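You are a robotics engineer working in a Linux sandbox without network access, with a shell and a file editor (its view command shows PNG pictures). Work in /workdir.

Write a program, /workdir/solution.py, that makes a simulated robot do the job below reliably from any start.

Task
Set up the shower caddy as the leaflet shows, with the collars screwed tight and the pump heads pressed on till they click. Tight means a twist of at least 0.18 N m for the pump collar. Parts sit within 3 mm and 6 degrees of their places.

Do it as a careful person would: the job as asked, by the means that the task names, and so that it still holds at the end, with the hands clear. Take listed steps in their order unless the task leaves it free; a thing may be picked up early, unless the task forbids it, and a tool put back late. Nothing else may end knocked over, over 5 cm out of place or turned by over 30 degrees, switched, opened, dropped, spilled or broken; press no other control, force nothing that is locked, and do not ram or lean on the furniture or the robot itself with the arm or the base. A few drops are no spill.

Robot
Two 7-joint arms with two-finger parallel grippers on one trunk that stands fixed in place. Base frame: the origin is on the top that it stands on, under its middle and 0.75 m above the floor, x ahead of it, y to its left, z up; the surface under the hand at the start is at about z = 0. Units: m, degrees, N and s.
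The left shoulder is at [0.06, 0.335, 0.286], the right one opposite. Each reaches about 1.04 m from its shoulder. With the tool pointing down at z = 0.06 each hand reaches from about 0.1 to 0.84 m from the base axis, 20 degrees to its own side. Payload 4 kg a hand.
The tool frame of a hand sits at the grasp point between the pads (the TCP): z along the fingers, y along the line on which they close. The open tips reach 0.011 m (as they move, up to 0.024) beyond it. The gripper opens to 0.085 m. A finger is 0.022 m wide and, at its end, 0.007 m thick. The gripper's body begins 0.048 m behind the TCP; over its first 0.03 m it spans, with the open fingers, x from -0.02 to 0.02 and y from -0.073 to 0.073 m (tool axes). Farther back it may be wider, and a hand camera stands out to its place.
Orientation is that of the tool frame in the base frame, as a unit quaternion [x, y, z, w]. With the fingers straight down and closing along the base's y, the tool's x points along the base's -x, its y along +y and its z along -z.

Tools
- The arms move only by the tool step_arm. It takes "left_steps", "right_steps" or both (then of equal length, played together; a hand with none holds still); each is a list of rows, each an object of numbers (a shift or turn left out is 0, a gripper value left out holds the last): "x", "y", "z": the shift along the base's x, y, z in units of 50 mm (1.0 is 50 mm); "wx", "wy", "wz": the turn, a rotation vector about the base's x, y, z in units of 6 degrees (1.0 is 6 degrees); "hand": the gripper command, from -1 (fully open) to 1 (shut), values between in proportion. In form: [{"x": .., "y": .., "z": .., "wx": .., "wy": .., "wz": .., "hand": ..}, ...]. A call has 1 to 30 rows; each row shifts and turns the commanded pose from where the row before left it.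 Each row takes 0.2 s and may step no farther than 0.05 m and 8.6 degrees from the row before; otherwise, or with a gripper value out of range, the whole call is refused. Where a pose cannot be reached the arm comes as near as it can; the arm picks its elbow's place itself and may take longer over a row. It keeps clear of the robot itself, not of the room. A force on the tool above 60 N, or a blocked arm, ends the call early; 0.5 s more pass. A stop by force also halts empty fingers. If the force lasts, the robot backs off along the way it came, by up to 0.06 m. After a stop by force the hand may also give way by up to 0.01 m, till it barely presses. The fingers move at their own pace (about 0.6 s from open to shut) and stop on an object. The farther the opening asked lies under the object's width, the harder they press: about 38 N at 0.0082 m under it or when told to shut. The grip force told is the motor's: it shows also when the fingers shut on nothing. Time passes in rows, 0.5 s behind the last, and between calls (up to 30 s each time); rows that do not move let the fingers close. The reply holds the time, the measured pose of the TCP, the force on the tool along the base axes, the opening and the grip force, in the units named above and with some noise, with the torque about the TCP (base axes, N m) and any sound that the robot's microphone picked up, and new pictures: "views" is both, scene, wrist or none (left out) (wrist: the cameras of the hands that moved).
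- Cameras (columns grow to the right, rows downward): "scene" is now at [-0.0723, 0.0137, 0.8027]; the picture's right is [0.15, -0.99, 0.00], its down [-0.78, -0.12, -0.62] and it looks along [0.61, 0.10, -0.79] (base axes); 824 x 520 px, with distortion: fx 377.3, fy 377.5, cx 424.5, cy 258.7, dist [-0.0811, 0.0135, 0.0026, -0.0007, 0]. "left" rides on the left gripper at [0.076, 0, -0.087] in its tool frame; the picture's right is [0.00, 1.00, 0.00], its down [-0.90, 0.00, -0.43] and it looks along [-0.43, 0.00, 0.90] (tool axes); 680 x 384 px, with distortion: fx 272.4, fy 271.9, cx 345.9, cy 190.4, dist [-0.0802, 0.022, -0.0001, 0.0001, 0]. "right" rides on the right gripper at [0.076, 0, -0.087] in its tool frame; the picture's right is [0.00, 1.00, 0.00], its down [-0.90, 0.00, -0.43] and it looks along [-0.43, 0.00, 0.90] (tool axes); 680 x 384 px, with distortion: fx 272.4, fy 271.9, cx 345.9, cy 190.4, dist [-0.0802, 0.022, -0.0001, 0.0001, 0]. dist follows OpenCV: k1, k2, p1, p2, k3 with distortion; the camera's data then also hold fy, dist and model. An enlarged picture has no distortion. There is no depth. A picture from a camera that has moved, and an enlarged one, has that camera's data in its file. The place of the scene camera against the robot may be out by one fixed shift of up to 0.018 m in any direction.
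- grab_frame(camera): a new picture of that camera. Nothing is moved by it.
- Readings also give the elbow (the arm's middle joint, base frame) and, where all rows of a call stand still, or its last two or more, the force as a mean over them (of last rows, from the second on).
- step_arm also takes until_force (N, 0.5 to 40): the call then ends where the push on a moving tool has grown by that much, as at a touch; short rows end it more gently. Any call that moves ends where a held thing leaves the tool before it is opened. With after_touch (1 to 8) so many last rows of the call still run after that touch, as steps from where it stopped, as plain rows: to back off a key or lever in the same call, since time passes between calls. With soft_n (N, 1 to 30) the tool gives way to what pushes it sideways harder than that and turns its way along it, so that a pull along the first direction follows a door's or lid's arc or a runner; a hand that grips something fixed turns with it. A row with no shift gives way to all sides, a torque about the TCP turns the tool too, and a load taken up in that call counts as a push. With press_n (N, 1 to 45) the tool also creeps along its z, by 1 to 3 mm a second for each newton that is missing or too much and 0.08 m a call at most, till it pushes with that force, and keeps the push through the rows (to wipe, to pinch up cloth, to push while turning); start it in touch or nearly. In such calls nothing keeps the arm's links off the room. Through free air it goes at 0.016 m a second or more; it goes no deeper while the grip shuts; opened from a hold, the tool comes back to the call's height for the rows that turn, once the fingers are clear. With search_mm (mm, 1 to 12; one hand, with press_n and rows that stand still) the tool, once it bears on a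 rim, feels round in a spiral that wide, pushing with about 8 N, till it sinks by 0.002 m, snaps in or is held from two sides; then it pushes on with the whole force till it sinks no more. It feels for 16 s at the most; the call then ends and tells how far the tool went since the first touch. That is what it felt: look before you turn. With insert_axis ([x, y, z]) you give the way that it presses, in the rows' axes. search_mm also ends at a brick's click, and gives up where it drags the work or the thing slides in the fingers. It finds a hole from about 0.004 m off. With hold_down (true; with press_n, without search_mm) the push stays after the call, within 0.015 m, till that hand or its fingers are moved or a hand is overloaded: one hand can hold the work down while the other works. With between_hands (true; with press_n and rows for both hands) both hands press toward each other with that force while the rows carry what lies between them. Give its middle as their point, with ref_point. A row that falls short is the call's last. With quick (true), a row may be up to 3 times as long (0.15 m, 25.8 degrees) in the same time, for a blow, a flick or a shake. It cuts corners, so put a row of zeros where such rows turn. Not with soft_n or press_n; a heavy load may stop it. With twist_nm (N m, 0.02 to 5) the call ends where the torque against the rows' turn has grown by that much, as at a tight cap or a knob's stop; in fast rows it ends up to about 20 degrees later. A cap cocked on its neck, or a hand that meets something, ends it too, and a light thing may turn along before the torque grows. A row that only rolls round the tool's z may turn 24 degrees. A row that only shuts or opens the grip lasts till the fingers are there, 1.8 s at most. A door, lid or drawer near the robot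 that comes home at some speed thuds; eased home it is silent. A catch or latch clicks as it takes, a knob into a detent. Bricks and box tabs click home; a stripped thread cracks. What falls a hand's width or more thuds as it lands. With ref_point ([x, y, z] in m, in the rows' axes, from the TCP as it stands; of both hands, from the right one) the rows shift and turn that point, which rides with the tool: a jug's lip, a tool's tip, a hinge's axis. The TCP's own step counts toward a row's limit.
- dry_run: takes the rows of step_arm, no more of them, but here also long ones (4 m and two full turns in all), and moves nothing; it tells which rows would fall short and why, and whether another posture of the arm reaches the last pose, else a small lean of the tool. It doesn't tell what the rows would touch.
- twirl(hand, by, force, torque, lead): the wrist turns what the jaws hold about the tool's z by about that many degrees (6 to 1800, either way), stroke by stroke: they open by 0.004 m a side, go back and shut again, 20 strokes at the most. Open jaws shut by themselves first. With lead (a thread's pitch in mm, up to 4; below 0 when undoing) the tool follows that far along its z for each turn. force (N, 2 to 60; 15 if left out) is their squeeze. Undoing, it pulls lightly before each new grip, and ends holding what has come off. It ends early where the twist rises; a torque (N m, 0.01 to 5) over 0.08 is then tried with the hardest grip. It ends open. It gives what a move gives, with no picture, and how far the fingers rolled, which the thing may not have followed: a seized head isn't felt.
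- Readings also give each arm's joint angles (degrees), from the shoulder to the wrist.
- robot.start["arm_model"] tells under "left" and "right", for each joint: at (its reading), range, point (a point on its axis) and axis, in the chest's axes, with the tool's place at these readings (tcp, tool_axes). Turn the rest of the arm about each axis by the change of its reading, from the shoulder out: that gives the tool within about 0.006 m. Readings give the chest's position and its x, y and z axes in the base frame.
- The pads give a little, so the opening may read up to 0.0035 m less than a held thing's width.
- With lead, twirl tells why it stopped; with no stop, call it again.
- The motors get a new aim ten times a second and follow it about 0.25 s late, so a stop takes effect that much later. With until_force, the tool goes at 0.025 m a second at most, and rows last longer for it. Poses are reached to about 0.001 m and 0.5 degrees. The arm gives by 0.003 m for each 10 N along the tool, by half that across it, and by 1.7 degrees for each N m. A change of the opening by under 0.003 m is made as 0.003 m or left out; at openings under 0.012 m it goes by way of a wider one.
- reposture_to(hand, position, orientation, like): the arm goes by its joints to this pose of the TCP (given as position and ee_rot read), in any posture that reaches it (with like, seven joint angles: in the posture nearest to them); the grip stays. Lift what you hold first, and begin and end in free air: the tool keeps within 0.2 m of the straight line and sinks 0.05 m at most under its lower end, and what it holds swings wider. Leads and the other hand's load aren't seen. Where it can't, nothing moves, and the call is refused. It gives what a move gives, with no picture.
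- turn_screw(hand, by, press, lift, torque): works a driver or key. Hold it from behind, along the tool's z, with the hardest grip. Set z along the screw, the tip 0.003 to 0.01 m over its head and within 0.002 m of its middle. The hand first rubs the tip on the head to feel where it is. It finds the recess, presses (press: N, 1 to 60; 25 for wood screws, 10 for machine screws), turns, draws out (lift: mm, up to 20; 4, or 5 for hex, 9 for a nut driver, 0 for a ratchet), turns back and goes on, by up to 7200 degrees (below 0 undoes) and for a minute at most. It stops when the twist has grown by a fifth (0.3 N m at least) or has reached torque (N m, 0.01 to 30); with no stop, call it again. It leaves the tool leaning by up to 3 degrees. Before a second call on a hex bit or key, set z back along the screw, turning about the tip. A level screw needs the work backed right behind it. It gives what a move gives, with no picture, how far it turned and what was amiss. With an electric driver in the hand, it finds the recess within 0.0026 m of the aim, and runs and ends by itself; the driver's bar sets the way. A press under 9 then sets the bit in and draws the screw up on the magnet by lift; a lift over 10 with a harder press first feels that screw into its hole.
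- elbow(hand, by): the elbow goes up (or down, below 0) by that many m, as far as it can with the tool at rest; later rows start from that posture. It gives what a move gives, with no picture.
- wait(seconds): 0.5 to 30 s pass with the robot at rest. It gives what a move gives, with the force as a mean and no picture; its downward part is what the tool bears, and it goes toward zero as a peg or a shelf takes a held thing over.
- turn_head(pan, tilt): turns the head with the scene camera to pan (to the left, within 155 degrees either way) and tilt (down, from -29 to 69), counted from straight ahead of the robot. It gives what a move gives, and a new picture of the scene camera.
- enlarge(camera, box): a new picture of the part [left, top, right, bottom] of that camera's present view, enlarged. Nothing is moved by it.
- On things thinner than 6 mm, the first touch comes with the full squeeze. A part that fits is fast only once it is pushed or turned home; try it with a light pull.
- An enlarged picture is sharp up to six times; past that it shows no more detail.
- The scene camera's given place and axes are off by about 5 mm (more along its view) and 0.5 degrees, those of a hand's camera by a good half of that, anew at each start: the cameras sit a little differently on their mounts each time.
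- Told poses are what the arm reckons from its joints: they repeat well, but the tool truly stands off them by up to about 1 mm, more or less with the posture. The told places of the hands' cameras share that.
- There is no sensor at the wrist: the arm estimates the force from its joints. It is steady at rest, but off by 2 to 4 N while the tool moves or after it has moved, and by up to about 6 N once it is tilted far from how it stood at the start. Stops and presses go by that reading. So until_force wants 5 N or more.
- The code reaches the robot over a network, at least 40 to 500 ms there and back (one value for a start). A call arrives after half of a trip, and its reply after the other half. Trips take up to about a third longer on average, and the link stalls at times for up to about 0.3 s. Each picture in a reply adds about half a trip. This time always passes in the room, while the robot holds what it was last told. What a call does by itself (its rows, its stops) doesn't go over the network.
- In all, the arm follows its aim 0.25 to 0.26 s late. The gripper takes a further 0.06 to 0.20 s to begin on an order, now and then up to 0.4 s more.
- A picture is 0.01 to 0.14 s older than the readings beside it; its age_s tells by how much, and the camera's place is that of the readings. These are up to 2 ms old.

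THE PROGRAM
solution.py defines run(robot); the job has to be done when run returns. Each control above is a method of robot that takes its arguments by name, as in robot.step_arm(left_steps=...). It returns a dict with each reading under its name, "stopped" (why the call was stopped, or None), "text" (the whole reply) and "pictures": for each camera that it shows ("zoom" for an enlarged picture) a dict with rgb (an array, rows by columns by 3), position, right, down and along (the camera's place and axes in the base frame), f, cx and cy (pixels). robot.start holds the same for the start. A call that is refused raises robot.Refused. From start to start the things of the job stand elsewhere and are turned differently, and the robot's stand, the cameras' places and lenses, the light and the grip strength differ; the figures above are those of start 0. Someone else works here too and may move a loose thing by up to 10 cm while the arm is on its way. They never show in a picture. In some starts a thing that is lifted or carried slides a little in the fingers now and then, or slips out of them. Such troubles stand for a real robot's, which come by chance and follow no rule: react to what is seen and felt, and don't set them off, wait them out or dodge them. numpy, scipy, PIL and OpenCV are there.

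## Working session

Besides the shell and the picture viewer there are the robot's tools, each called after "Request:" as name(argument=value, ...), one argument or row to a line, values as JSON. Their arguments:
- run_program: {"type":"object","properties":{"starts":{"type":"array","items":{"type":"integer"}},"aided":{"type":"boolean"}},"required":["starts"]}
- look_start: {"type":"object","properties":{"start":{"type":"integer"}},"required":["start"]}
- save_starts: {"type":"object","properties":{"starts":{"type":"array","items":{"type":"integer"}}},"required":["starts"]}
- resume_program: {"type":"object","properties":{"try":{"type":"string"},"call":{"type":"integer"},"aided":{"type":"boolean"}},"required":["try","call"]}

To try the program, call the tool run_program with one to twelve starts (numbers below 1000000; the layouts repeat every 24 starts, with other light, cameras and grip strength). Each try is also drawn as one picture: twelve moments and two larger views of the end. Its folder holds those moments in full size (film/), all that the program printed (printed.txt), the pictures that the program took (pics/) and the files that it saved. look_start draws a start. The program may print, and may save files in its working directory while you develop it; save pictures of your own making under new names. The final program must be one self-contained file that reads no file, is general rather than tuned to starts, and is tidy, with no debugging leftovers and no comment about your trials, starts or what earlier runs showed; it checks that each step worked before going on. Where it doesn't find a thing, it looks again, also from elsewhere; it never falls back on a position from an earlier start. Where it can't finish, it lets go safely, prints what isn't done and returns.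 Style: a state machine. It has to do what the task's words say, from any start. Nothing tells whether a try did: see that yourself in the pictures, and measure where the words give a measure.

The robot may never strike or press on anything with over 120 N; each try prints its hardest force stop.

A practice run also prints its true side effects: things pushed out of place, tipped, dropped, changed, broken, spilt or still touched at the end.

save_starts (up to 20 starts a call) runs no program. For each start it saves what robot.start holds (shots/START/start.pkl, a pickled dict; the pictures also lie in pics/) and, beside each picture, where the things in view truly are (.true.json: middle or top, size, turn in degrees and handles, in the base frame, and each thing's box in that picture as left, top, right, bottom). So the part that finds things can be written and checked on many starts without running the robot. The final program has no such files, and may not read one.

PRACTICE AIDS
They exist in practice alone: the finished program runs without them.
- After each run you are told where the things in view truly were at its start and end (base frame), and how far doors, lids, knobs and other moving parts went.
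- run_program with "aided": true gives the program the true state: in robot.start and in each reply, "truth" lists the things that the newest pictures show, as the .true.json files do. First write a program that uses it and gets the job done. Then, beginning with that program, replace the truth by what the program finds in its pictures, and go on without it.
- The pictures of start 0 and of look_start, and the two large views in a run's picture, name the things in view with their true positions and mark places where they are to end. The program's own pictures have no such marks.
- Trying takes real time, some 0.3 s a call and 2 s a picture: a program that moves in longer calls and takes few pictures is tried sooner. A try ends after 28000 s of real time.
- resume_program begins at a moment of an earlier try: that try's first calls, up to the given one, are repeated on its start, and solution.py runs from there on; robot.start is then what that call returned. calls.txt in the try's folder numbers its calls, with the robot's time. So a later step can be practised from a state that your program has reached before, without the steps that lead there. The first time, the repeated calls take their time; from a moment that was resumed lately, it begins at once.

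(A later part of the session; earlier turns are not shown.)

```bash
cd /workdir && cat src/g_world.py
```

```text
# -------------------------------------------------- what is known of the table

CEILING = Solids(frame((0.5, 0, 0.135)), (0.9, 0.9, 0.135), [False])  # over all things, till the tall ones are known
MEMORY = 22  # how many pictures a search keeps


def levelled(pose, height):
    return frame(np.r_[pose[:2, 3], height], turn(Z, heading(pose[:3, 0])))


class World:
    """The things on the table, and the ways and looks that keep them known."""

    def __init__(self, rig, parts):
        self.rig, self.parts = rig, parts
        self.caddy = Thing("caddy", caddy_shape(), UPRIGHT)
        self.rack = Thing("rack", rack_shape(), UPRIGHT)
        self.tray = Thing("tray", tray_shape(), UPRIGHT)
        self.leaflet = Thing("leaflet", leaflet_shape(), np.array([np.eye(3), turn(Y, -99.5)]))
        self.tub = Thing("tub", tub_shape(), UPRIGHT)
        self.fixtures = [self.caddy, self.rack, self.tray, self.leaflet, self.tub]
        self.placed = []  # the parts that ride with the caddy
        self.views = []  # pictures taken since anything was last moved
        self.unknown, self.table = CEILING, None
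        self.first_view = None  # the scene before anything was touched

    def others(self, *things):
        return [thing for thing in self.fixtures + self.parts if thing.pose is not None and thing not in things]

    def obstacles(self, *without):
        return solids_of(self.others(*without)) + self.unknown + self.rig.body

    def space(self, arm, *without):
        """The room that an arm has once the other is parked."""
        other = self.rig.other(arm)
        return Space(arm, self.obstacles(*without) + other.solids_at(other.home))

    def move_caddy(self, pose):
        for part in self.placed:
            part.pose = pose @ inverse(self.caddy.pose) @ part.pose
        self.caddy.pose = pose

    def park(self, arm):
        if arm.parked:
            return
        if not self.travel(arm, arm.home, tries=200):
            if arm.load or arm.feel(raised(arm.tool, max(0.38 - arm.tool[2, 3], MM)), Z):
                raise Setback(f"the {arm.name} arm has no clear way back")
            arm.reposture(arm.home)
        elif np.abs(arm.joints - arm.kinematics.solve(arm.home)[0]).max() > 25:
            with contextlib.suppress(arm.robot.Refused):
                arm.reposture(arm.home)

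    def park_both(self):
        for arm in sorted(self.rig.arms, key=lambda arm: (bool(arm.load), arm.tool[2, 3])):
            self.park(arm)

    def travel(self, arm, goal, opening=None, tries=40):
        """Go to a pose round all known things; the other arm parks if it is idle. False if there is no way."""
        other = self.rig.other(arm)
        if goal is not arm.home and not other.load:
            self.park(other)
        if opening and abs(opening - arm.width) > 3 * MM and self.space(arm).room(arm.tool[None], opening) < 1:
            self.park(arm)  # the fingers have no room to open or shut where they are
        arm.raise_elbow(0.02)
        space = Space(arm, self.obstacles(arm.load) + other.solids)
        route = plan_route(space, arm.tool, arm.joints, goal, opening or arm.opening, arm.load_points, tries)
        if route:
            for poses in route.legs or [[]]:
                arm.follow(poses, opening)
                arm.raise_elbow(0.04)
        return bool(route)

    def look(self, middle, radius, distance, slants, arms=None, probes=None, variety=0.0, ignore=()):
        """Add a picture of a place from a new side."""
        probes = dome(middle, 0.4 * radius) if probes is None else probes
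        taken = [view.pose for view in self.views if norm(view.eye - middle) < 1.3 * distance
                 and view.contains(view.project(probes)[0]).mean() > 0.7]
        arms = arms or [arm for arm in self.rig.arms if arm.load] or self.rig.arms
        busy = sum((arm.solids for arm in self.rig.arms if arm.load and arm not in arms), Solids())
        hiders = solids_of(self.others(*ignore)) + self.rig.body + busy
        options = (viewpoints(arm, self.space(arm, arm.load) + busy.grown(0.02), hiders, middle, probes, distance, slants,
                              taken, variety) for arm in arms)
        for _, arm, tool in itertools.islice(heapq.merge(*options, key=lambda option: option[0]), 8):
            if self.travel(arm, tool, None if arm.load else OPEN, tries=10):
                self.views.append(self.rig.shoot(arm, dome(middle, radius)))
                return

    def find_fixture(self, thing, views, count, rejected=()):
        """The best finding of a fixture on the table, clear of the others and of some rejected places, or None."""
        others, clear = self.others(thing), 0.35 * np.ptp(thing.shape.hull[:, :2], axis=0).min()

        def barred(points):
            taken = (solids_of(others).distances(points * (1, 1, 0)) < clear).any(0)
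            return taken | close_to(points, rejected, clear) | (self.table.inset(points) < 0.02)

        return find(thing, views, others, self.table, count, barred, [] if thing.last is None else [thing.last])

    def place_flat_fixtures(self, views, count):
        for thing in self.fixtures:
            thing.lose()
        for thing in self.fixtures[:3]:
            finding = self.find_fixture(thing, views, count)
            if finding is None:
                raise Setback(f"the {thing.name} is not to be seen")
            thing.pose = finding.pose

    def place_obstacle(self, thing, overview, enough):
        """Try the likely places of a thing in turn, with a hand's look at each, till its edges fit well enough."""
        findings, rejected = [], []
        for attempt in range(8):
            finding = self.find_fixture(thing, self.views + [overview], 8, rejected)
            if finding is None:
                break
            findings.append(finding)
            if finding.support > enough:
                break
            middle = apply(finding.pose, thing.shape.middle)
            if attempt % 2:
                rejected.append(middle)
            else:
                self.look(middle, thing.shape.radius + 0.08, 0.48, (3, 15, 28, 40))
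        if not findings:
            raise Setback(f"the {thing.name} is not to be seen")
        thing.pose = max(findings, key=lambda finding: finding.support).pose

    def calibrate(self, views, hiders=Solids(), **options):
        flat = self.fixtures[:3]
        for thing, pose in zip(flat, calibrate([(t.shape, t.pose) for t in flat], views, hiders, **options)):
            thing.pose = pose

    def survey_fixtures(self):
        """Find the caddy, the boards and what else stands about, and correct the cameras' mounts by them."""
        rig, flat = self.rig, self.fixtures[:3]
        self.views, self.unknown, overview = [], CEILING, rig.overview()
        self.tray.shape = tray_shape(stocked=True)
        rig.scene.balance([overview], RANDOM.uniform((0.1, -0.55, 0), (0.7, 0.55, 0), (6000, 3)))
        self.table = Table(overview)
        self.place_flat_fixtures([overview], 5)
        rough = [thing.middle * (1, 1, 0) + 0.03 * Z for thing in flat]
        first_guess, glances = self.caddy.pose, [rig.glance(dome(place, 0.19)) for place in rough]
        glances += [rig.shoot(arm, dome(arm.kinematics.shoulder * (2, 1.5, 0), 0.3)) for arm in rig.arms]
        for arm, board in zip(rig.arms, sorted(rough[1:], key=lambda place: -place[1])):
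            for place, slants in ((rough[0], (3, 12, 22)), (board, (3, 12, 22)), (board, (25, 33)), (board, (25, 33))):
                self.look(place, 0.17, 0.48, slants, [arm], ignore=flat)
            arm.camera.balance([view for view in self.views if view.camera is arm.camera], self.table.bare)
        self.place_flat_fixtures(self.views, 4)
        self.calibrate(self.views)
        rig.scene.mount[:3, 3] += overview.told[:3, :3].T @ (self.caddy.pose - first_guess)[:3, 3]
        self.calibrate(self.views + [overview], reaches=(16, 12, 8, 5, 3))
        self.views += glances
        self.calibrate(self.views)
        self.table, self.first_view = Table(overview), overview
        self.place_obstacle(self.leaflet, overview, 0.55)
        self.place_obstacle(self.tub, overview, SURE)
        for thing in flat:
            search = Search(thing, self.views, Surroundings(thing.shape, self.others(thing)), thing.middle, 0.01)
            if search.polished(thing.pose).support < 0.5:
                raise Setback(f"the {thing.name} is not where it seemed to be")
        self.unknown = Solids(frame((0.5, 0, 0.08)), (0.9, 0.9, 0.08), [False])
        for arm in rig.arms[::-1]:
            for _ in range(3):
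                self.look(self.caddy.middle, 0.17, 0.32, (10, 22, 33), [arm], variety=3, ignore=flat)
        self.calibrate(self.views)
        self.tray.shape = tray_shape()

    def survey_parts(self):
        """Note where the parts are: those with holders by their holders, the others by their looks."""
        holders = {"tube": [self.rack.pose @ at(0, y, 116) for y in (-75, 0, 75)],
                   "head": [self.rack.pose @ at(125, y, 22) for y in (-75, 0, 75)]}
        slots = [self.tray.pose @ at(0, y, 4, 90) for y in (-75, 0, 75)]
        for part in self.parts:
            if part.name in holders:
                part.pose, part.sure = holders[part.name].pop(), True
            elif part.name.endswith("plate"):
                around = Surroundings(part.shape, self.others())
                findings = [Search(part, self.views, around, apply(slot, part.shape.middle), 0.005).judge(slot)
                            for slot in slots]
                part.pose, part.sure = max(findings, key=lambda finding: finding.colour).pose, True
        for part in sorted(self.parts, key=lambda part: (part.name == "collar", -part.shape.radius)):
            if part.pose is None:
                self.note(part, find(part, self.views, self.others(), self.table, 8))
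        self.unknown = Solids()
        self.first_view.robot += solids_of(self.parts)  # these hide what lay behind them
        for arm in self.rig.arms:
            for x in (-80, 100):
                self.look(apply(self.caddy.pose, np.array([x, 0, CADDY_TOP]) * MM), 0.11, 0.2, (10, 22, 33), [arm],
                          variety=3, ignore=[self.caddy])
        self.calibrate(self.views, solids_of(self.others(*self.fixtures[:3])), reaches=(3, 2, 1.5, 1.5))

    def review(self):
        """Start afresh with the scene camera's pictures of the caddy and the boards, the arms out of the way."""
        self.park_both()
        self.views = [self.rig.glance(dome(thing.middle, 0.19)) for thing in self.fixtures[:3]]
        self.track_caddy(self.views)

    def track_caddy(self, views):
        """Follow the caddy's small shifts. It counts as having slid farther only where that fits clearly better."""
        caddy = self.caddy
        near = self.sight(caddy, views, (1.5, 1.5, 0.5, 0.1, 0.1, 0.5))
        far = self.sight(caddy, views, (5, 5, 0.5, 0.1, 0.1, 2), [near.pose @ at(x) for x in (-18, -12, -6, 6, 12, 18)])
        finding = far if far.support > near.support + 0.08 else near
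        if finding.support < 0.3 and finding.seen > 0.03:
            self.relocate_caddy()
            raise Setback("the caddy is not where it was")
        self.move_caddy(levelled(finding.pose, 0))

    def relocate_caddy(self):
        """Find the caddy anew, with all that it holds."""
        self.views, riders = [], [self.caddy, *self.placed]
        self.unknown = Solids(frame(self.caddy.middle), (0.27, 0.27, 0.16), [True])
        try:
            for slants in ((3, 12, 22), (22, 33), (22, 33)):
                self.look(self.caddy.middle, 0.27, 0.45, slants, ignore=riders)
        finally:
            self.unknown = Solids()
        finding = find(self.caddy, self.views, self.others(*riders), self.table, 4)
        if finding is None or finding.support < 0.2:
            raise Setback("the caddy is not to be seen")
        self.move_caddy(levelled(finding.pose, 0))

    def note(self, part, finding):
        plausible = finding is not None and finding.plausible
        part.pose = finding.pose if plausible else None
        part.sure = plausible and (finding.support * min(finding.seen / 0.85, 1)
                                   > (SURE if finding.score > part.shape.chance_score else 0.6))

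    def examine(self, part):
        """Look at a supposed part closely from two sides, and from a third if need be, and find its pose anew."""
        middle, radius, poses = part.middle, part.shape.radius, [part.pose]
        self.look(middle, 1.3 * radius + 0.015, 0.22 + radius, (3, 12, 22, 33), ignore=[part])
        for slants in ((22, 33, 45), (22, 33, 45, 55)):
            self.look(middle, 1.3 * radius + 0.015, 0.22 + radius, slants, ignore=[part])
            self.views.append(self.rig.glance(dome(middle, 1.3 * radius)))
            search = Search(part, self.views, Surroundings(part.shape, self.others(part)), middle, max(0.25 * radius, 0.008))
            poses += [search.best(poses[-1:]).pose] + [search.best(heed=heed).pose for heed in (1, 0.4, 0.1)]
            finding = max(map(search.polished, poses), key=lambda finding: finding.merit)
            if not finding.plausible or finding.support > SURE + 0.13:
                break
            poses = [finding.pose]
        self.note(part, finding)

    def unseen(self, hints):
        """Points of the table that no picture shows, with how likely a lost part is to lie at each."""
        grid = np.array(list(itertools.product(spaced(0.05, 1.0, 0.02), spaced(-0.8, 0.8, 0.02), [0.02, 0.045])))
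        solids = solids_of(self.others()) + self.rig.body
        grid = grid[(self.table.inset(grid) > 0) & (solids.distances(grid).min(0) > 0.005)]
        worth = np.max([np.exp(-norm((grid - hint)[:, :2]) / 0.12) for hint in hints], 0)
        for view in self.views:
            pixels, depths = view.project(grid)
            shown = view.contains(pixels, 10) & (view.focal[0] / depths > 600)
            shown[shown] = ~(solids + view.robot).hide(view.eye, grid[shown])
            worth[shown] *= 0.1
        return grid, worth

    def explore(self, hints):
        """Look at the likeliest stretch of the table that has not been seen."""
        grid, worth = self.unseen(hints)
        near = norm(grid[:, None] - grid[np.argsort(-worth)[:150]]) < 0.11
        best = near[:, (worth @ near).argmax()]
        probes = grid[RANDOM.choice(np.flatnonzero(best), 40, p=worth[best] / worth[best].sum())]
        self.look(probes.mean(0), 0.18, 0.38, (3, 15, 28, 42), probes=probes)
        self.views = self.views[-MEMORY:] + [self.rig.glance(dome(probes.mean(0), 0.2))]

    def seek(self, part, seats):
        """Make sure of a missing or doubtful part: where it was, where it may have fallen, then where no one looked."""
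        if part.pose is not None:
            self.examine(part)
            if part.sure:
                return True
        part.pose, rejected, hiders = None, [], Solids()
        self.park_both()
        if part.last is None:
            hints, guesses, stills = [self.rack.middle, self.tray.middle], [], []
        else:
            hints, guesses, now = [part.last[:3, 3] * (1, 1, 0)], [part.last, *seats], self.rig.overview()
            stills = [unchanged(before, now) for before in (self.first_view, part.scene) if before]
        self.views += [self.rig.glance(dome(hint, 0.2)) for hint in hints]

        def barred(points):
            return np.any([close_to(points, rejected, 0.02), *(still(points, hiders) for still in stills)], 0)

        for attempt in range(10):
            if attempt == 2:  # it is not in the scene camera's plain view
                hiders = solids_of(self.others())
            self.note(part, find(part, self.views, self.others(), self.table, 6, barred, guesses))
            if part.pose is not None:
                rejected.append(part.middle)
                self.examine(part)
                if part.sure:
                    return True
            part.pose = None
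            self.explore(hints)
        return False

    def sight(self, thing, views, doubt, starts=None, axes=None, reaches=(4, 2.5, 1.5, 1.2)):
        """The best fit of a thing to some pictures, starting from where it should be or from each of some poses."""
        shape, around = thing.shape, Surroundings(thing.shape, self.others(thing))
        trials = [(thing.pose, reaches[-2:])] + [(start, reaches) for start in ([thing.pose] if starts is None else starts)]
        poses = [refine(shape, start, views, around.solids, doubt, steps, axes) for start, steps in trials]
        (support, seen), pose = max(((edge_support(shape, pose, views, around.solids), pose) for pose in poses),
                                    key=lambda pair: pair[0])
        finding = Search(thing, views, around, apply(pose, shape.middle), 0.002).judge(pose)
        return replace(finding, support=support, seen=seen)

    def check_way_up(self, part, views):
        """Catch a part that has been taken for its likeness on its head."""
        if upset_odds(part.shape, part.pose, views, solids_of(self.others(part))) > UPSET:
            part.pose = part.pose @ part.shape.upset
            for arm in self.rig.arms:
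                if arm.load:
                    arm.hold = inverse(arm.tool) @ part.pose
            raise Setback("it is the other way up")

    def fit_load(self, arm, views, wobble):
        """How the load sits in the fingers. It counts as having slid only where that fits clearly better."""
        part, axes, play = arm.load, arm.tool[:3, :3], (3, 0.4 + wobble / 10, 3, wobble, 5, wobble)
        firm = self.sight(part, views, np.full(6, 0.3), axes=axes, reaches=(2, 1.5, 1.2))
        slides = np.array([(x, 0, z, 0, tilt, 0) for x, z, tilt in
                           itertools.product((-6, 0, 6), (-6, 0, 5, 10, 16), (-8, 0, 8))])
        starts = arm.tool @ arm.slid(slides + RANDOM.normal(size=slides.shape) * (0, 0, 0, wobble, 0, wobble / 2))
        loose = self.sight(part, views, play, [part.pose, *starts], axes)
        loose = self.sight(part, views, play, [loose.pose], axes, (2, 1.5, 1.2))
        return loose if loose.support > firm.support + 0.06 else firm

    def search_load(self, arm, views):
        """The best finding of a load that may have turned any way round between the pads."""
        part = arm.load
        search = Search(part, views, Surroundings(part.shape, self.others(part)), (arm.tool @ arm.pad)[:3, 3],
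                        0.6 * part.shape.radius)
        starts = arm.tool @ arm.slid([(x, 0, z, 0, tilt, 0) for x, z, tilt in
                                      itertools.product((-10, 0, 10), (-10, 0, 10, 20), range(-180, 180, 8))])
        return search.fitted(search.best(starts[np.argsort(-search.scores(starts, 0))[:50]]).pose, False)

    def sight_load(self, arm, views, wobble, wary):
        """Measure the load in the fingers; in any doubt the other hand's camera looks at it too, from two sides."""
        part, other = arm.load, self.rig.other(arm)
        finding, cloud, radius = self.fit_load(arm, views, wobble), apply(part.pose, part.shape.cloud), part.shape.radius
        if wary or finding.support < SURE + 0.05 or norm(apply(finding.pose, part.shape.cloud) - cloud).max() > 3 * MM:
            views = self.views = list(views)
            for _ in range(2):
                self.look(part.middle, 1.2 * radius + 0.02, 0.24 + radius, (45, 60, 72), [other], thinned(cloud, 30),
                          ignore=[part])
            self.park(other)
            finding = self.fit_load(arm, views, wobble)
        if finding.support < SURE:
            turned = self.search_load(arm, views)
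            finding = turned if turned.fits and turned.support > finding.support + 0.15 else finding
        part.sure = finding.support > 0.25
        if not part.sure:
            raise Setback("it does not show in the fingers as it should")
        part.pose, arm.hold = finding.pose, inverse(arm.tool) @ finding.pose
        if finding.support > SURE:
            self.check_way_up(part, views)
```

```bash
cd /workdir && cat src/e_robot.py
```

```text
# ---------------------------------------------------------- driving the robot

DOWN = np.diag([1.0, -1.0, -1.0])  # fingers down, hand camera on the side away from the robot


class Setback(Exception):
    """A step did not work; the state machine looks again and tries anew."""


class Mishap(Setback):
    """Something fell, was bumped or was moved, so things may no longer be where they were."""


def rod(start, end, radius):
    along = unit(end - start)
    across = unit(np.cross(along, (0.3, 0.5, 0.1)))
    pose = frame((start + end) / 2, np.c_[across, np.cross(along, across), along])
    return Solids(pose, (radius, radius, norm(end - start) / 2 + 0.7 * radius), [True])


def hand_command(opening):
    return float(np.clip(1 - 2 * opening / OPEN, -1, 1))


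class Arm:
    """One arm with its gripper and hand camera, and its latest readings."""

    def __init__(self, name, robot):
        self.name, self.robot = name, robot
        self.load = None  # the thing in the fingers
        self.hold = None  # its pose in the tool frame
        self.held_width = 0.0  # the opening when it was taken
        self.heard = ""  # the sounds during its calls
        self.read(robot.start)
        self.kinematics = Kinematics(name, robot.start, self.tool)
        self.home = frame((0.40, 0.46 * self.kinematics.side, 0.41), DOWN)
        self.camera = Camera()
        self.lens = View(robot.start["pictures"][name], self.camera)
        self.told_mount = inverse(self.tool) @ self.lens.told

    def read(self, reply):
        value = {key[len(self.name) + 1:]: np.array(v) for key, v in reply.items() if key.startswith(self.name + "_")}
        self.tool = frame(value["position"], Rotation.from_quat(value["ee_rot"]).as_matrix())
        self.width = float(np.clip(value["width"], 0, OPEN))
        self.joints, self.elbow = value["joint angles"], value["elbow"]

    @property
    def opening(self):
        return round(self.width, 3)

    @property
    def parked(self):
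        return self.error(self.home) < 0.02

    @property
    def has_load(self):
        return self.width > max(self.held_width - 0.008, 0.5 * self.held_width)

    @property
    def pad(self):
        """The middle of the pads' ends, in the tool frame."""
        return at(z=tip_reach(self.opening) / MM - 8)

    def slid(self, slides):
        """The load's poses in the tool frame after some slides between the pads (mm, degrees)."""
        return nudged(self.pad, np.array(slides) * np.repeat([MM, np.radians(1)], 3)) @ inverse(self.pad) @ self.hold

    @property
    def load_points(self):
        """The load's points in the tool frame; if its pose is in doubt, all that it may reach by turning."""
        if not self.load:
            return np.zeros((0, 3))
        if self.load.sure:
            return apply(self.hold, self.load.shape.cloud)
        holds = self.slid([(0, 0, 0, 0, tilt, 0) for tilt in range(-180, 180, 15)])
        return apply(holds, thinned(self.load.shape.cloud, 120)).reshape(-1, 3)

    def check_load(self):
        if not self.has_load:
            raise Mishap("it has slipped out of the fingers")

    @property
    def mount(self):
        return self.told_mount @ self.camera.mount

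    def solids_at(self, tool, elbow=None):
        elbow = self.kinematics.elbows(tool) if elbow is None else elbow
        return (hand_shape(self.opening).solids.moved(tool) + rod(self.kinematics.shoulder, elbow, 0.06)
                + rod(elbow, self.kinematics.wrist(tool), 0.055))

    @property
    def solids(self):
        return self.solids_at(self.tool, self.elbow)

    def call(self, control, **arguments):
        reply = getattr(self.robot, control)(**arguments)
        self.read(reply)
        self.heard += " ".join(line for line in reply["text"].splitlines() if line.startswith("heard"))
        if self.load:
            self.load.pose = self.tool @ self.hold
        return reply

    def step(self, rows, **options):
        """Play rows, in as many calls as it takes, till one is stopped."""
        for first in range(0, len(rows), 30):
            reply = self.call("step_arm", **{self.name + "_steps": rows[first:first + 30]}, **options)
            if reply["stopped"]:
                break
        return reply

    def follow(self, poses, opening=None, settle=1):
        """Move through free air; anything that stops the move is a mishap."""
        rows = as_rows(self.tool, poses) + [{} for _ in range(settle)]
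        if opening is not None:
            rows[0]["hand"] = hand_command(opening)
        reply = self.step(rows)
        if reply["stopped"]:
            raise Mishap(f"the {self.name} arm was stopped: {reply['stopped']}")

    def straight(self, goal, stride=0.03, **options):
        self.follow(paced(self.tool, goal, stride=stride), **options)

    def error(self, goal):
        """How far the tool is off a pose, counting a degree as two millimetres."""
        twist = difference(goal, self.tool)
        return norm(twist[:3]) + 2 * MM * np.degrees(norm(twist[3:]))

    def feel(self, goal, axis, force=6):
        """Line up with a pose along an axis and go there slowly. True if something was met on the way."""
        length = max((goal - self.tool)[:3, 3] @ axis, MM)
        left = np.r_[np.arange(0, min(length, 0.03), 0.003), np.arange(0.03, length, 0.005)][::-1]
        poses = shifted(goal, -left[:, None] * axis)
        reply = self.step(as_rows(self.tool, [*paced(self.tool, poses[0], stride=0.01), *poses[1:]]), until_force=force)
        return bool(reply["stopped"])

    def push_down(self, force, seconds, slant=0.13, **options):
        """Push with the aim slanted toward the shoulder, since the arm gives way outward as well as upward."""
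        axis = unit(slant * unit((self.kinematics.shoulder - self.tool[:3, 3]) * (1, 1, 0)) - Z)
        self.step([{} for _ in range(round(seconds / 0.2))], press_n=force, insert_axis=axis.tolist(), **options)

    def ease(self, slant=0.18):
        """Take back a push; till then the arm aims deeper than it stands."""
        self.push_down(2, 1.8, slant)

    def grip(self, opening):
        self.step([{"hand": hand_command(opening)}, {}])

    def raise_elbow(self, slack):
        sunk = self.kinematics.elbows(self.tool)[2] - self.elbow[2]
        if sunk > slack:
            self.call("elbow", hand=self.name, by=float(sunk))

    def reposture(self, goal):
        """Go by the joints, into the posture that the plans count on."""
        self.call("reposture_to", hand=self.name, position=goal[:3, 3].tolist(),
                  orientation=Rotation.from_matrix(goal[:3, :3]).as_quat().tolist(),
                  like=self.kinematics.solve(goal)[0].tolist())


class Rig:
    """Both arms and the head."""

    def __init__(self, robot):
        self.robot = robot
        self.arms = [Arm(name, robot) for name in ("left", "right")]
        self.scene, self.lens = Camera(slop=0.8 * MM, play=12 * MM), None
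        self.feet = sum((rod(arm.kinematics.shoulder * (1, 1, 0), arm.kinematics.shoulder, 0.065) for arm in self.arms),
                        rod(np.zeros(3), 0.25 * Z, 0.065))
        self.body = self.feet + rod(np.zeros(3), 0.75 * Z, 0.065)

    def other(self, arm):
        return self.arms[arm is self.arms[0]]

    @property
    def solids(self):
        return (self.arms[0].solids + self.arms[1].solids + self.feet).grown(MM)

    def overview(self):
        self.lens = View(self.robot.turn_head(pan=0, tilt=56)["pictures"]["scene"], self.scene, self.solids)
        return self.lens

    def enlarged(self, name, lens, points):
        picture = self.robot.enlarge(camera=name, box=lens.box_round(points))["pictures"]["zoom"]
        return View(picture, lens.camera, self.solids)

    def glance(self, points):
        """The scene camera's picture of some points."""
        return self.enlarged("scene", self.lens, points)

    def shoot(self, arm, points):
        """A hand camera's picture of some points."""
        arm.lens.told = arm.tool @ arm.told_mount
        return self.enlarged(arm.name, arm.lens, points)

    def stereo(self, arm, points):
        return [self.shoot(arm, points), self.glance(points)]


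def dome(middle, radius):
    """Points on the upper half of a sphere."""
    directions = np.array(list(itertools.product((-1, 0, 1), (-1, 0, 1), (0, 1))), float)
    return middle + radius * unit(directions)
```

```bash
cd /workdir && cat src/c_vision.py && grep -n "def head_shape" -A22 src/b_models.py && grep -n "def tube_shape" -A14 src/b_models.py
```

```text
# ------------------------------------------------------------------- vision

# Colours relative to the table's, as (brightness, red over green, blue over green) in logarithms:
# the share of the picture, the mean, and the lower triangle of the spread.
COLOURS = {
    "table": (4, -0.01, 0.00, 0.00, 0.160, -0.002, 0.015, 0.005, -0.001, 0.017),
    "wood": (3, 0.04, 0.17, -0.14, 0.177, -0.008, 0.023, 0.013, -0.010, 0.024),
    "floor": (1, -1.15, 0.42, -0.12, 0.250, 0, 0.080, 0, 0, 0.060),
    "other": (1, -0.60, 0.10, -0.05, 0.600, 0, 0.400, 0, 0, 0.400),
    "grey": (1, -0.33, 0.05, 0.09, 0.141, 0.004, 0.015, 0.004, 0.001, 0.018),
    "white": (1, 0.11, 0.09, 0.01, 0.182, -0.020, 0.026, 0.029, -0.021, 0.027),
    "black": (1, -0.78, 0.13, -0.03, 0.254, 0.000, 0.043, -0.010, -0.074, 0.040),
    "jet": (0.7, -1.11, 0.055, 0.045, 0.300, 0.002, 0.025, 0.007, 0.020, 0.022),
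    "chrome": (0.5, -0.41, 0.11, 0.02, 0.332, -0.025, 0.030, 0.028, -0.038, 0.032),
    "bristle": (0.5, -0.46, 0.24, -0.28, 0.299, -0.013, 0.070, 0.021, -0.101, 0.036),
    "timber": (1, -0.25, 0.30, -0.38, 0.310, -0.034, 0.025, 0.062, -0.042, 0.049),
    "green": (1, 0.03, -0.05, -0.23, 0.200, -0.007, 0.032, 0.020, 0.008, 0.029),
    "teal": (1, -0.50, -0.53, -0.02, 0.274, 0.062, 0.268, 0.010, -0.029, 0.032),
    "purple": (1, -0.41, 0.38, 0.57, 0.233, -0.021, 0.085, -0.023, 0.140, 0.098),
    "orange": (1, -0.51, 0.57, -0.58, 0.271, -0.048, 0.089, 0.075, -0.146, 0.098),
}


@dataclass
class Camera:
    """What is learnt about a camera: the error of its told pose and the colour in which it shows the table."""
    mount: np.ndarray = field(default_factory=lambda: np.eye(4))
    table: np.ndarray = None
    slop: float = 0.0  # how far its pictures may disagree with where the hands reckon they are
    play: float = 4 * MM  # how far it may sit from its told place

    def balance(self, views, area):
        """Learn the table's colour as the commonest tint at some points, most of which lie on bare table."""
        samples = []
        for view in views:
            pixels, _ = view.project(area)
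            x, y = pixels[view.contains(pixels) & ~view.robot.hide(view.eye, area)].astype(int).T
            samples.append(np.log(cv2.blur(view.rgb, (3, 3))[y, x] + 10.0))
        samples = np.vstack(samples)
        tints = samples[:, [0, 2]] - samples[:, 1:2]
        weights = np.exp(-0.5 * (norm(tints - thinned(tints, 300)[:, None]) / 0.03) ** 2)
        weight = weights[weights.sum(1).argmax()]
        weight *= samples[:, 1] >= np.quantile(samples[weight > 0.5, 1], 0.25)  # leave out the shadows
        self.table = weight @ samples / weight.sum()


class View:
    """One picture with its camera and with the robot's own solids as they stood."""

    def __init__(self, picture, camera, robot=Solids()):
        self.rgb = np.ascontiguousarray(picture["rgb"])
        left, _, right = np.linalg.svd(np.c_[picture["right"], picture["down"], picture["along"]])
        self.told = frame(picture["position"], left @ right)
        self.camera, self.robot = camera, robot
        self.focal = np.array([picture["f"], picture.get("fy", picture["f"])])
        self.middle = np.array([picture["cx"], picture["cy"]])
        self.lens = np.array(picture.get("dist", np.zeros(5)), float)
        self.size = np.array(self.rgb.shape[1::-1])

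    @property
    def pose(self):
        return self.told @ self.camera.mount

    @property
    def eye(self):
        return self.pose[:3, 3]

    def project(self, points):
        """Pixel places and depths."""
        pose = self.pose
        local = (points - pose[:3, 3]) @ pose[:3, :3]
        depth = np.maximum(local[..., 2], 1e-3)
        flat = local[..., :2] / depth[..., None]
        if self.lens.any():
            k1, k2, p1, p2, _ = self.lens
            x, y = flat[..., 0], flat[..., 1]
            r2 = np.minimum(x * x + y * y, 4)
            flat = flat * (1 + r2 * (k1 + k2 * r2))[..., None] + np.stack(
                [2 * p1 * x * y + p2 * (r2 + 2 * x * x), p1 * (r2 + 2 * y * y) + 2 * p2 * x * y], -1)
        return flat * self.focal + self.middle, depth

    def rays(self, pixels):
        """Directions of unit depth through the pixels."""
        flat = ((pixels - self.middle) / self.focal).reshape(-1, 1, 2)
        flat = cv2.undistortPoints(flat, np.eye(3), self.lens)[:, 0]
        return spin(self.pose, np.c_[flat, np.ones(len(flat))])

    def contains(self, pixels, margin=2):
        return ((pixels > margin) & (pixels < self.size - 1 - margin)).all(-1)

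    def box_round(self, points):
        """The part of the picture that shows the points, no smaller than is sharp when enlarged; else the whole."""
        pixels, _ = self.project(points)
        low, high = np.maximum(pixels.min(0), 0), np.minimum(pixels.max(0), self.size)
        if (high - low).min() < 4:
            low, high = 0, self.size
        half = np.clip((high - low) / 2 + 3, self.size / 11, self.size / 2)
        middle = np.clip((low + high) / 2, half, self.size - half)
        return np.r_[middle - half, middle + half].astype(int).tolist()

    @functools.lru_cache(maxsize=14)
    def slopes(self, blur):
        """Colour gradients along x and y, as step heights relative to the local brightness."""
        smooth = cv2.GaussianBlur(self.rgb.astype(np.float32), (0, 0), blur)
        level = cv2.GaussianBlur(smooth.mean(2), (0, 0), 2 + 2 * blur)[..., None] + 30
        gain = np.float32(2.5 * np.hypot(blur, 1) / 8) / level
        return [cv2.Sobel(smooth, -1, *order) * gain for order in ((1, 0), (0, 1))]

    def chances(self):
        """Each colour's chance at each pixel, in 255ths; a clipped channel counts as at least that bright."""
        smooth = cv2.GaussianBlur(self.rgb.astype(np.float32), (0, 0), 0.8)
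        red, green, blue = cv2.split(np.log(smooth + 10) - self.camera.table.astype(np.float32))
        light, warm, cool = (red + green + blue) / 3, red - green, blue - green
        clipped = smooth[..., 0] > 248, smooth[..., 1] > 248
        chances = {}
        for name, (share, l, w, c, ll, wl, ww, cl, cw, cc) in COLOURS.items():
            first = (light - l) / ll
            second, third = warm - w - wl * first, cool - c - cl * first
            second = np.where(clipped[0] & (second < 0), 0.2 * second, second) / ww
            third = (np.where(clipped[1] & (third > 0), 0.3 * third, third) - cw * second) / cc
            chances[name] = share / (ll * ww * cc) / np.square(np.square(5 + first ** 2 + second ** 2 + third ** 2))
        total = sum(chances.values())
        return {name: (255 * chance / total).astype(np.uint8) for name, chance in chances.items()}

    def chance(self, colours):
        return sum(self.chances[name] for name in colours) * np.float32(1 / 255)


def sample(image, pixels):
    """Bilinear values at a 2-D array of pixel places."""
    return cv2.remap(image, pixels.astype(np.float32), None, cv2.INTER_LINEAR, borderMode=cv2.BORDER_REPLICATE)


@dataclass
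class Match:
    """Model edge points of one view with the picture's edges across them."""
    points: np.ndarray
    normals: np.ndarray
    offsets: np.ndarray  # candidate places along each normal
    strengths: np.ndarray
    grain: np.ndarray  # how coarse the picture is at each point
    rows: np.ndarray

    def nearest(self, moved, width):
        """Offset and support of the most plausible edge, once the points have moved so far."""
        width = np.hypot(width, 0.6 * self.grain)[:, None]
        support = self.strengths * np.exp(-0.5 * ((self.offsets - moved[:, None]) / width) ** 2)
        best = support.argmax(1)[:, None]
        return np.take_along_axis(self.offsets, best, 1)[:, 0], np.take_along_axis(support, best, 1)[:, 0]


def match_edges(view, shape, pose, others, reach):
    """Search the picture across each visible model edge, up to reach to either side."""
    eye = view.eye
    point, along, out, facing = shape.contour(pose, eye)
    pixel, _ = view.project(point)
    rows = np.flatnonzero(facing & view.contains(pixel, 4))
    if len(rows):
        own = shape.solids.moved(pose).grown(-0.3 * MM).entries(eye, point[rows]) < 1
        own[shape.edges[rows, 13].astype(int), np.arange(len(rows))] = False
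        hiders = others + view.robot
        hiders = hiders.near(np.vstack([eye, point[rows]]), 0)
        rows = rows[~own.any(0) & ~hiders.hide(eye, point[rows])]
    if len(rows) < 4:
        return None
    point, out, pixel = point[rows], out[rows], pixel[rows]
    tangent = unit(view.project(point + 1e-4 * along[rows])[0] - pixel)
    normal = tangent[:, ::-1] * (1, -1)
    scale = ((view.project(point + 1e-4 * out)[0] - pixel) * normal).sum(1) / 1e-4
    normal, scale = normal * np.sign(scale)[:, None], np.abs(scale)
    span = max(reach * np.median(scale), 3.0)
    blur = 0.8 if span < 10 else 1.5 if span < 24 else 2.6
    steps = np.linspace(-span, span, 2 * int(np.ceil(span / (0.6 * blur))) + 1)
    places = pixel[:, None] + steps[:, None] * normal[:, None]
    gx, gy = (sample(image, places) for image in view.slopes(blur))
    crossing = norm(gx * normal[:, :1, None] + gy * normal[:, 1:, None])
    response = crossing - norm(gx * tangent[:, :1, None] + gy * tangent[:, 1:, None])
    before, here, after = crossing[:, :-2], crossing[:, 1:-1], crossing[:, 2:]
    peak = (here >= before) & (here > after)
    fine = np.where(peak, (before - after) / np.minimum(2 * (before - 2 * here + after), -1e-9), 0)
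    height = np.clip(response[:, 1:-1] - 0.02, 0, None) * peak
    strengths = height / (height + 0.06) * (0.5 + 0.5 * height / (height.max(1, keepdims=True) + 1e-6))
    offsets = (steps[1:-1] + fine * (steps[1] - steps[0])) / scale[:, None]
    return Match(point, out, offsets, strengths, np.hypot(1 / scale, view.camera.slop), rows)


def levers(match, origin):
    """How a twist about origin moves the matched points along their normals."""
    return np.c_[match.normals, np.cross(match.points - origin, match.normals)]


def weights(match, support):
    return support / (np.hypot(0.5 * match.grain, 0.25 * MM) ** 2 * 4)


def refine(shape, pose, views, others, doubt, reaches=(6, 3, 1.5), axes=None):
    """Align the model's edges with all views. doubt: deviations (mm, degrees) in the given axes or the pose's."""
    axes = np.kron(np.eye(2), pose[:3, :3] if axes is None else axes)
    prior = axes @ np.diag(np.r_[np.array(doubt[:3]) * MM, np.radians(doubt[3:])] ** -2) @ axes.T
    anchor, matches = pose, []
    for reach in np.array(reaches) * MM:
        matches = [m for m in (match_edges(v, shape, pose, others, reach) for v in views) if m]
        arms = [levers(m, pose[:3, 3]) for m in matches]
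        twist, pull = np.zeros(6), prior @ difference(anchor, pose)
        for width in reach * np.array([0.6, 0.45, 0.3, 0.2, 0.2]):
            stiffness, force = prior.copy(), pull.copy()
            for match, arm in zip(matches, arms):
                offset, support = match.nearest(arm @ twist, width)
                weighted = arm.T * weights(match, support)
                stiffness += weighted @ arm
                force += weighted @ offset
            twist = np.linalg.solve(stiffness, force)
        pose = nudged(pose, twist)
    return pose


def edge_support(shape, pose, views, others, width=0.6):
    """Mean support of the visible model edges, and how many views' worth of them there are."""
    matches = [m for m in (match_edges(v, shape, pose, others, 3 * width * MM) for v in views) if m]
    support = np.concatenate([[]] + [m.nearest(np.zeros(len(m.rows)), width * MM)[1] for m in matches])
    return support.sum() / (len(support) + 5), len(support) / (0.4 * len(shape.edges))


def mark_support(shape, pose, view, others):
    """How much the picture varies at each of the shape's marks that shows."""
    points, normals = apply(pose, shape.marks[:, :3]), spin(pose, shape.marks[:, 3:])
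    pixels, _ = view.project(points)
    shown = view.contains(pixels, 4) & (angle_between(normals, view.eye - points) < 72)
    shown &= ~(others + view.robot).hide(view.eye, points)
    if not shown.any():
        return []
    tangent = view.project(points + MM * pose[:3, 0])[0][shown] - pixels[shown]
    gx, gy = (sample(image, pixels[None, shown])[0] for image in view.slopes(1.5 if norm(tangent).mean() > 4 else 0.8))
    height = norm(gx * unit(tangent)[:, :1] + gy * unit(tangent)[:, 1:])
    return height ** 2 / (height ** 2 + 0.07 ** 2)


def upset_odds(shape, pose, views, others):
    """By how many edge points and marks the pictures favour the thing's being the other way up."""
    def evidence(pose):
        matches = filter(None, (match_edges(view, shape, pose, others, 2.5 * MM) for view in views))
        supports = [match.nearest(np.zeros(len(match.rows)), 0.8 * MM)[1] for match in matches]
        return (np.concatenate([[], *supports, *(mark_support(shape, pose, view, others) for view in views)]) - 0.35).sum()
    return evidence(pose @ shape.upset) - evidence(pose)


def calibrate(things, views, others, reaches=(8, 5, 3, 2, 1.5, 1.5)):
    """Fit the cameras' mounts together with (shape, pose) things that lie flat on the table."""
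    cameras = list({id(view.camera): view.camera for view in views}.values())
    mounts, poses = [camera.mount for camera in cameras], [pose for _, pose in things]
    count = 6 * (len(poses) + len(mounts))
    flat = np.r_[1, 1, 0.1 * MM, np.radians([0.03, 0.03, 90])]
    loose = [np.repeat([camera.play, np.radians(0.5)], 3) for camera in cameras]
    prior = np.concatenate([flat] * len(poses) + loose) ** -2
    for reach in np.array(reaches) * MM:
        state = np.concatenate([difference(pose, start) for pose, (_, start) in zip(poses, things)]
                               + [difference(mount, np.eye(4)) for mount in mounts])
        terms = []
        for view, (i, (shape, _)) in itertools.product(views, enumerate(things)):
            match = match_edges(view, shape, poses[i], others, reach)
            if match:
                arm = np.zeros((len(match.rows), count))
                j = len(poses) + [id(m) for m in mounts].index(id(view.camera.mount))
                arm[:, 6 * i:6 * i + 6] = levers(match, poses[i][:3, 3])
                arm[:, 6 * j:6 * j + 6] = -levers(match, view.eye) @ np.kron(np.eye(2), view.told[:3, :3])
                terms.append((match, arm))
        step = np.zeros(count)
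        for width in reach * np.array([0.6, 0.45, 0.3, 0.2, 0.2]):
            stiffness, force = np.diag(prior), -prior * state
            for match, arm in terms:
                offset, support = match.nearest(arm @ step, width)
                weighted = arm.T * weights(match, support) * 0.05
                stiffness += weighted @ arm
                force += weighted @ offset
            step = np.linalg.solve(stiffness, force)
        poses = [nudged(pose, twist) for pose, twist in zip(poses, step.reshape(-1, 6))]
        for mount, twist in zip(mounts, step.reshape(-1, 6)[len(poses):]):
            mount[:] = nudged(mount, twist)
    return poses
40:def head_shape():
41-    shape = Shape("black jet chrome", 2).cylinder(19, 0, 14, rims=(-1,)).bore(8.5, 0, -1).cylinder(23, 15.8, 19.4)
42-    shape.edges = shape.edges[(shape.edges[:, 13] == 0) | (shape.edges[:, 11] >= 0)]
43-    shape.cylinder(6.1, 12, 27, (0, 0, 15.8), ALONG_X, rims=())
44-    return shape.cylinder(5.4, 0, 6, (26.5, 0, 15.8), turn(Y, 125), rims=(1,))
45-
46-
47-def plate_shape(colour):
48-    return Shape(colour, 2).box((50, 3.7, 34), (0, 0, 17), 0.6, 0.6).lettering(40, 1.9, (22, 24))
49-
50-
51-def dish_shape():
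52-    shape = Shape("white chrome").box((58, 85, 22), (0, 0, 11), 3.9, 0.6).outline((50, 77.3), (0, 0, 22))
53-    shape.add_skin(np.array(list(itertools.product(spaced(-22, 22, 8), spaced(-36, 36, 8), [20]))), Z, 64)
54-    walls = Shape().box((58, 85, 4), (0, 0, 2))
55-    for side in (-1, 1):
56-        walls.box((4, 85, 22), (27 * side, 0, 11)).box((58, 4, 22), (0, 40.5 * side, 11))
57-    shape.hollow = walls.solids
58-    return shape
59-
60-
61-def grid_shape():
62-    shape = Shape("timber")
28:def tube_shape():
29-    shape = Shape("white", 2).cylinder(24.3, 0, 2, rims=(1,))
30-    shape.cylinder(14, 2, 18).cylinder(9, 18, 26.8, rims=()).cylinder(7, 26.8, 35.4, rims=(1,))
31-    return shape.cylinder(16.3, -31, 0, rims=()).cylinder(10, -37, -31, drawn=False).cylinder(5, -99.5, -40, rims=())
32-
33-
34-def collar_shape():
35-    shape = Shape("chrome white grey black", 2).cylinder(33.6, 0, 18.5).bore(14.7, 18.5, 1).bore(28.3, 0, -1)
36-    shape.skin, shape.chance_score = shape.skin[np.abs(shape.skin[:, 5]) > 0.5], 1.0  # its side is a mirror
37-    return shape
38-
39-
40-def head_shape():
41-    shape = Shape("black jet chrome", 2).cylinder(19, 0, 14, rims=(-1,)).bore(8.5, 0, -1).cylinder(23, 15.8, 19.4)
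42-    shape.edges = shape.edges[(shape.edges[:, 13] == 0) | (shape.edges[:, 11] >= 0)]
```

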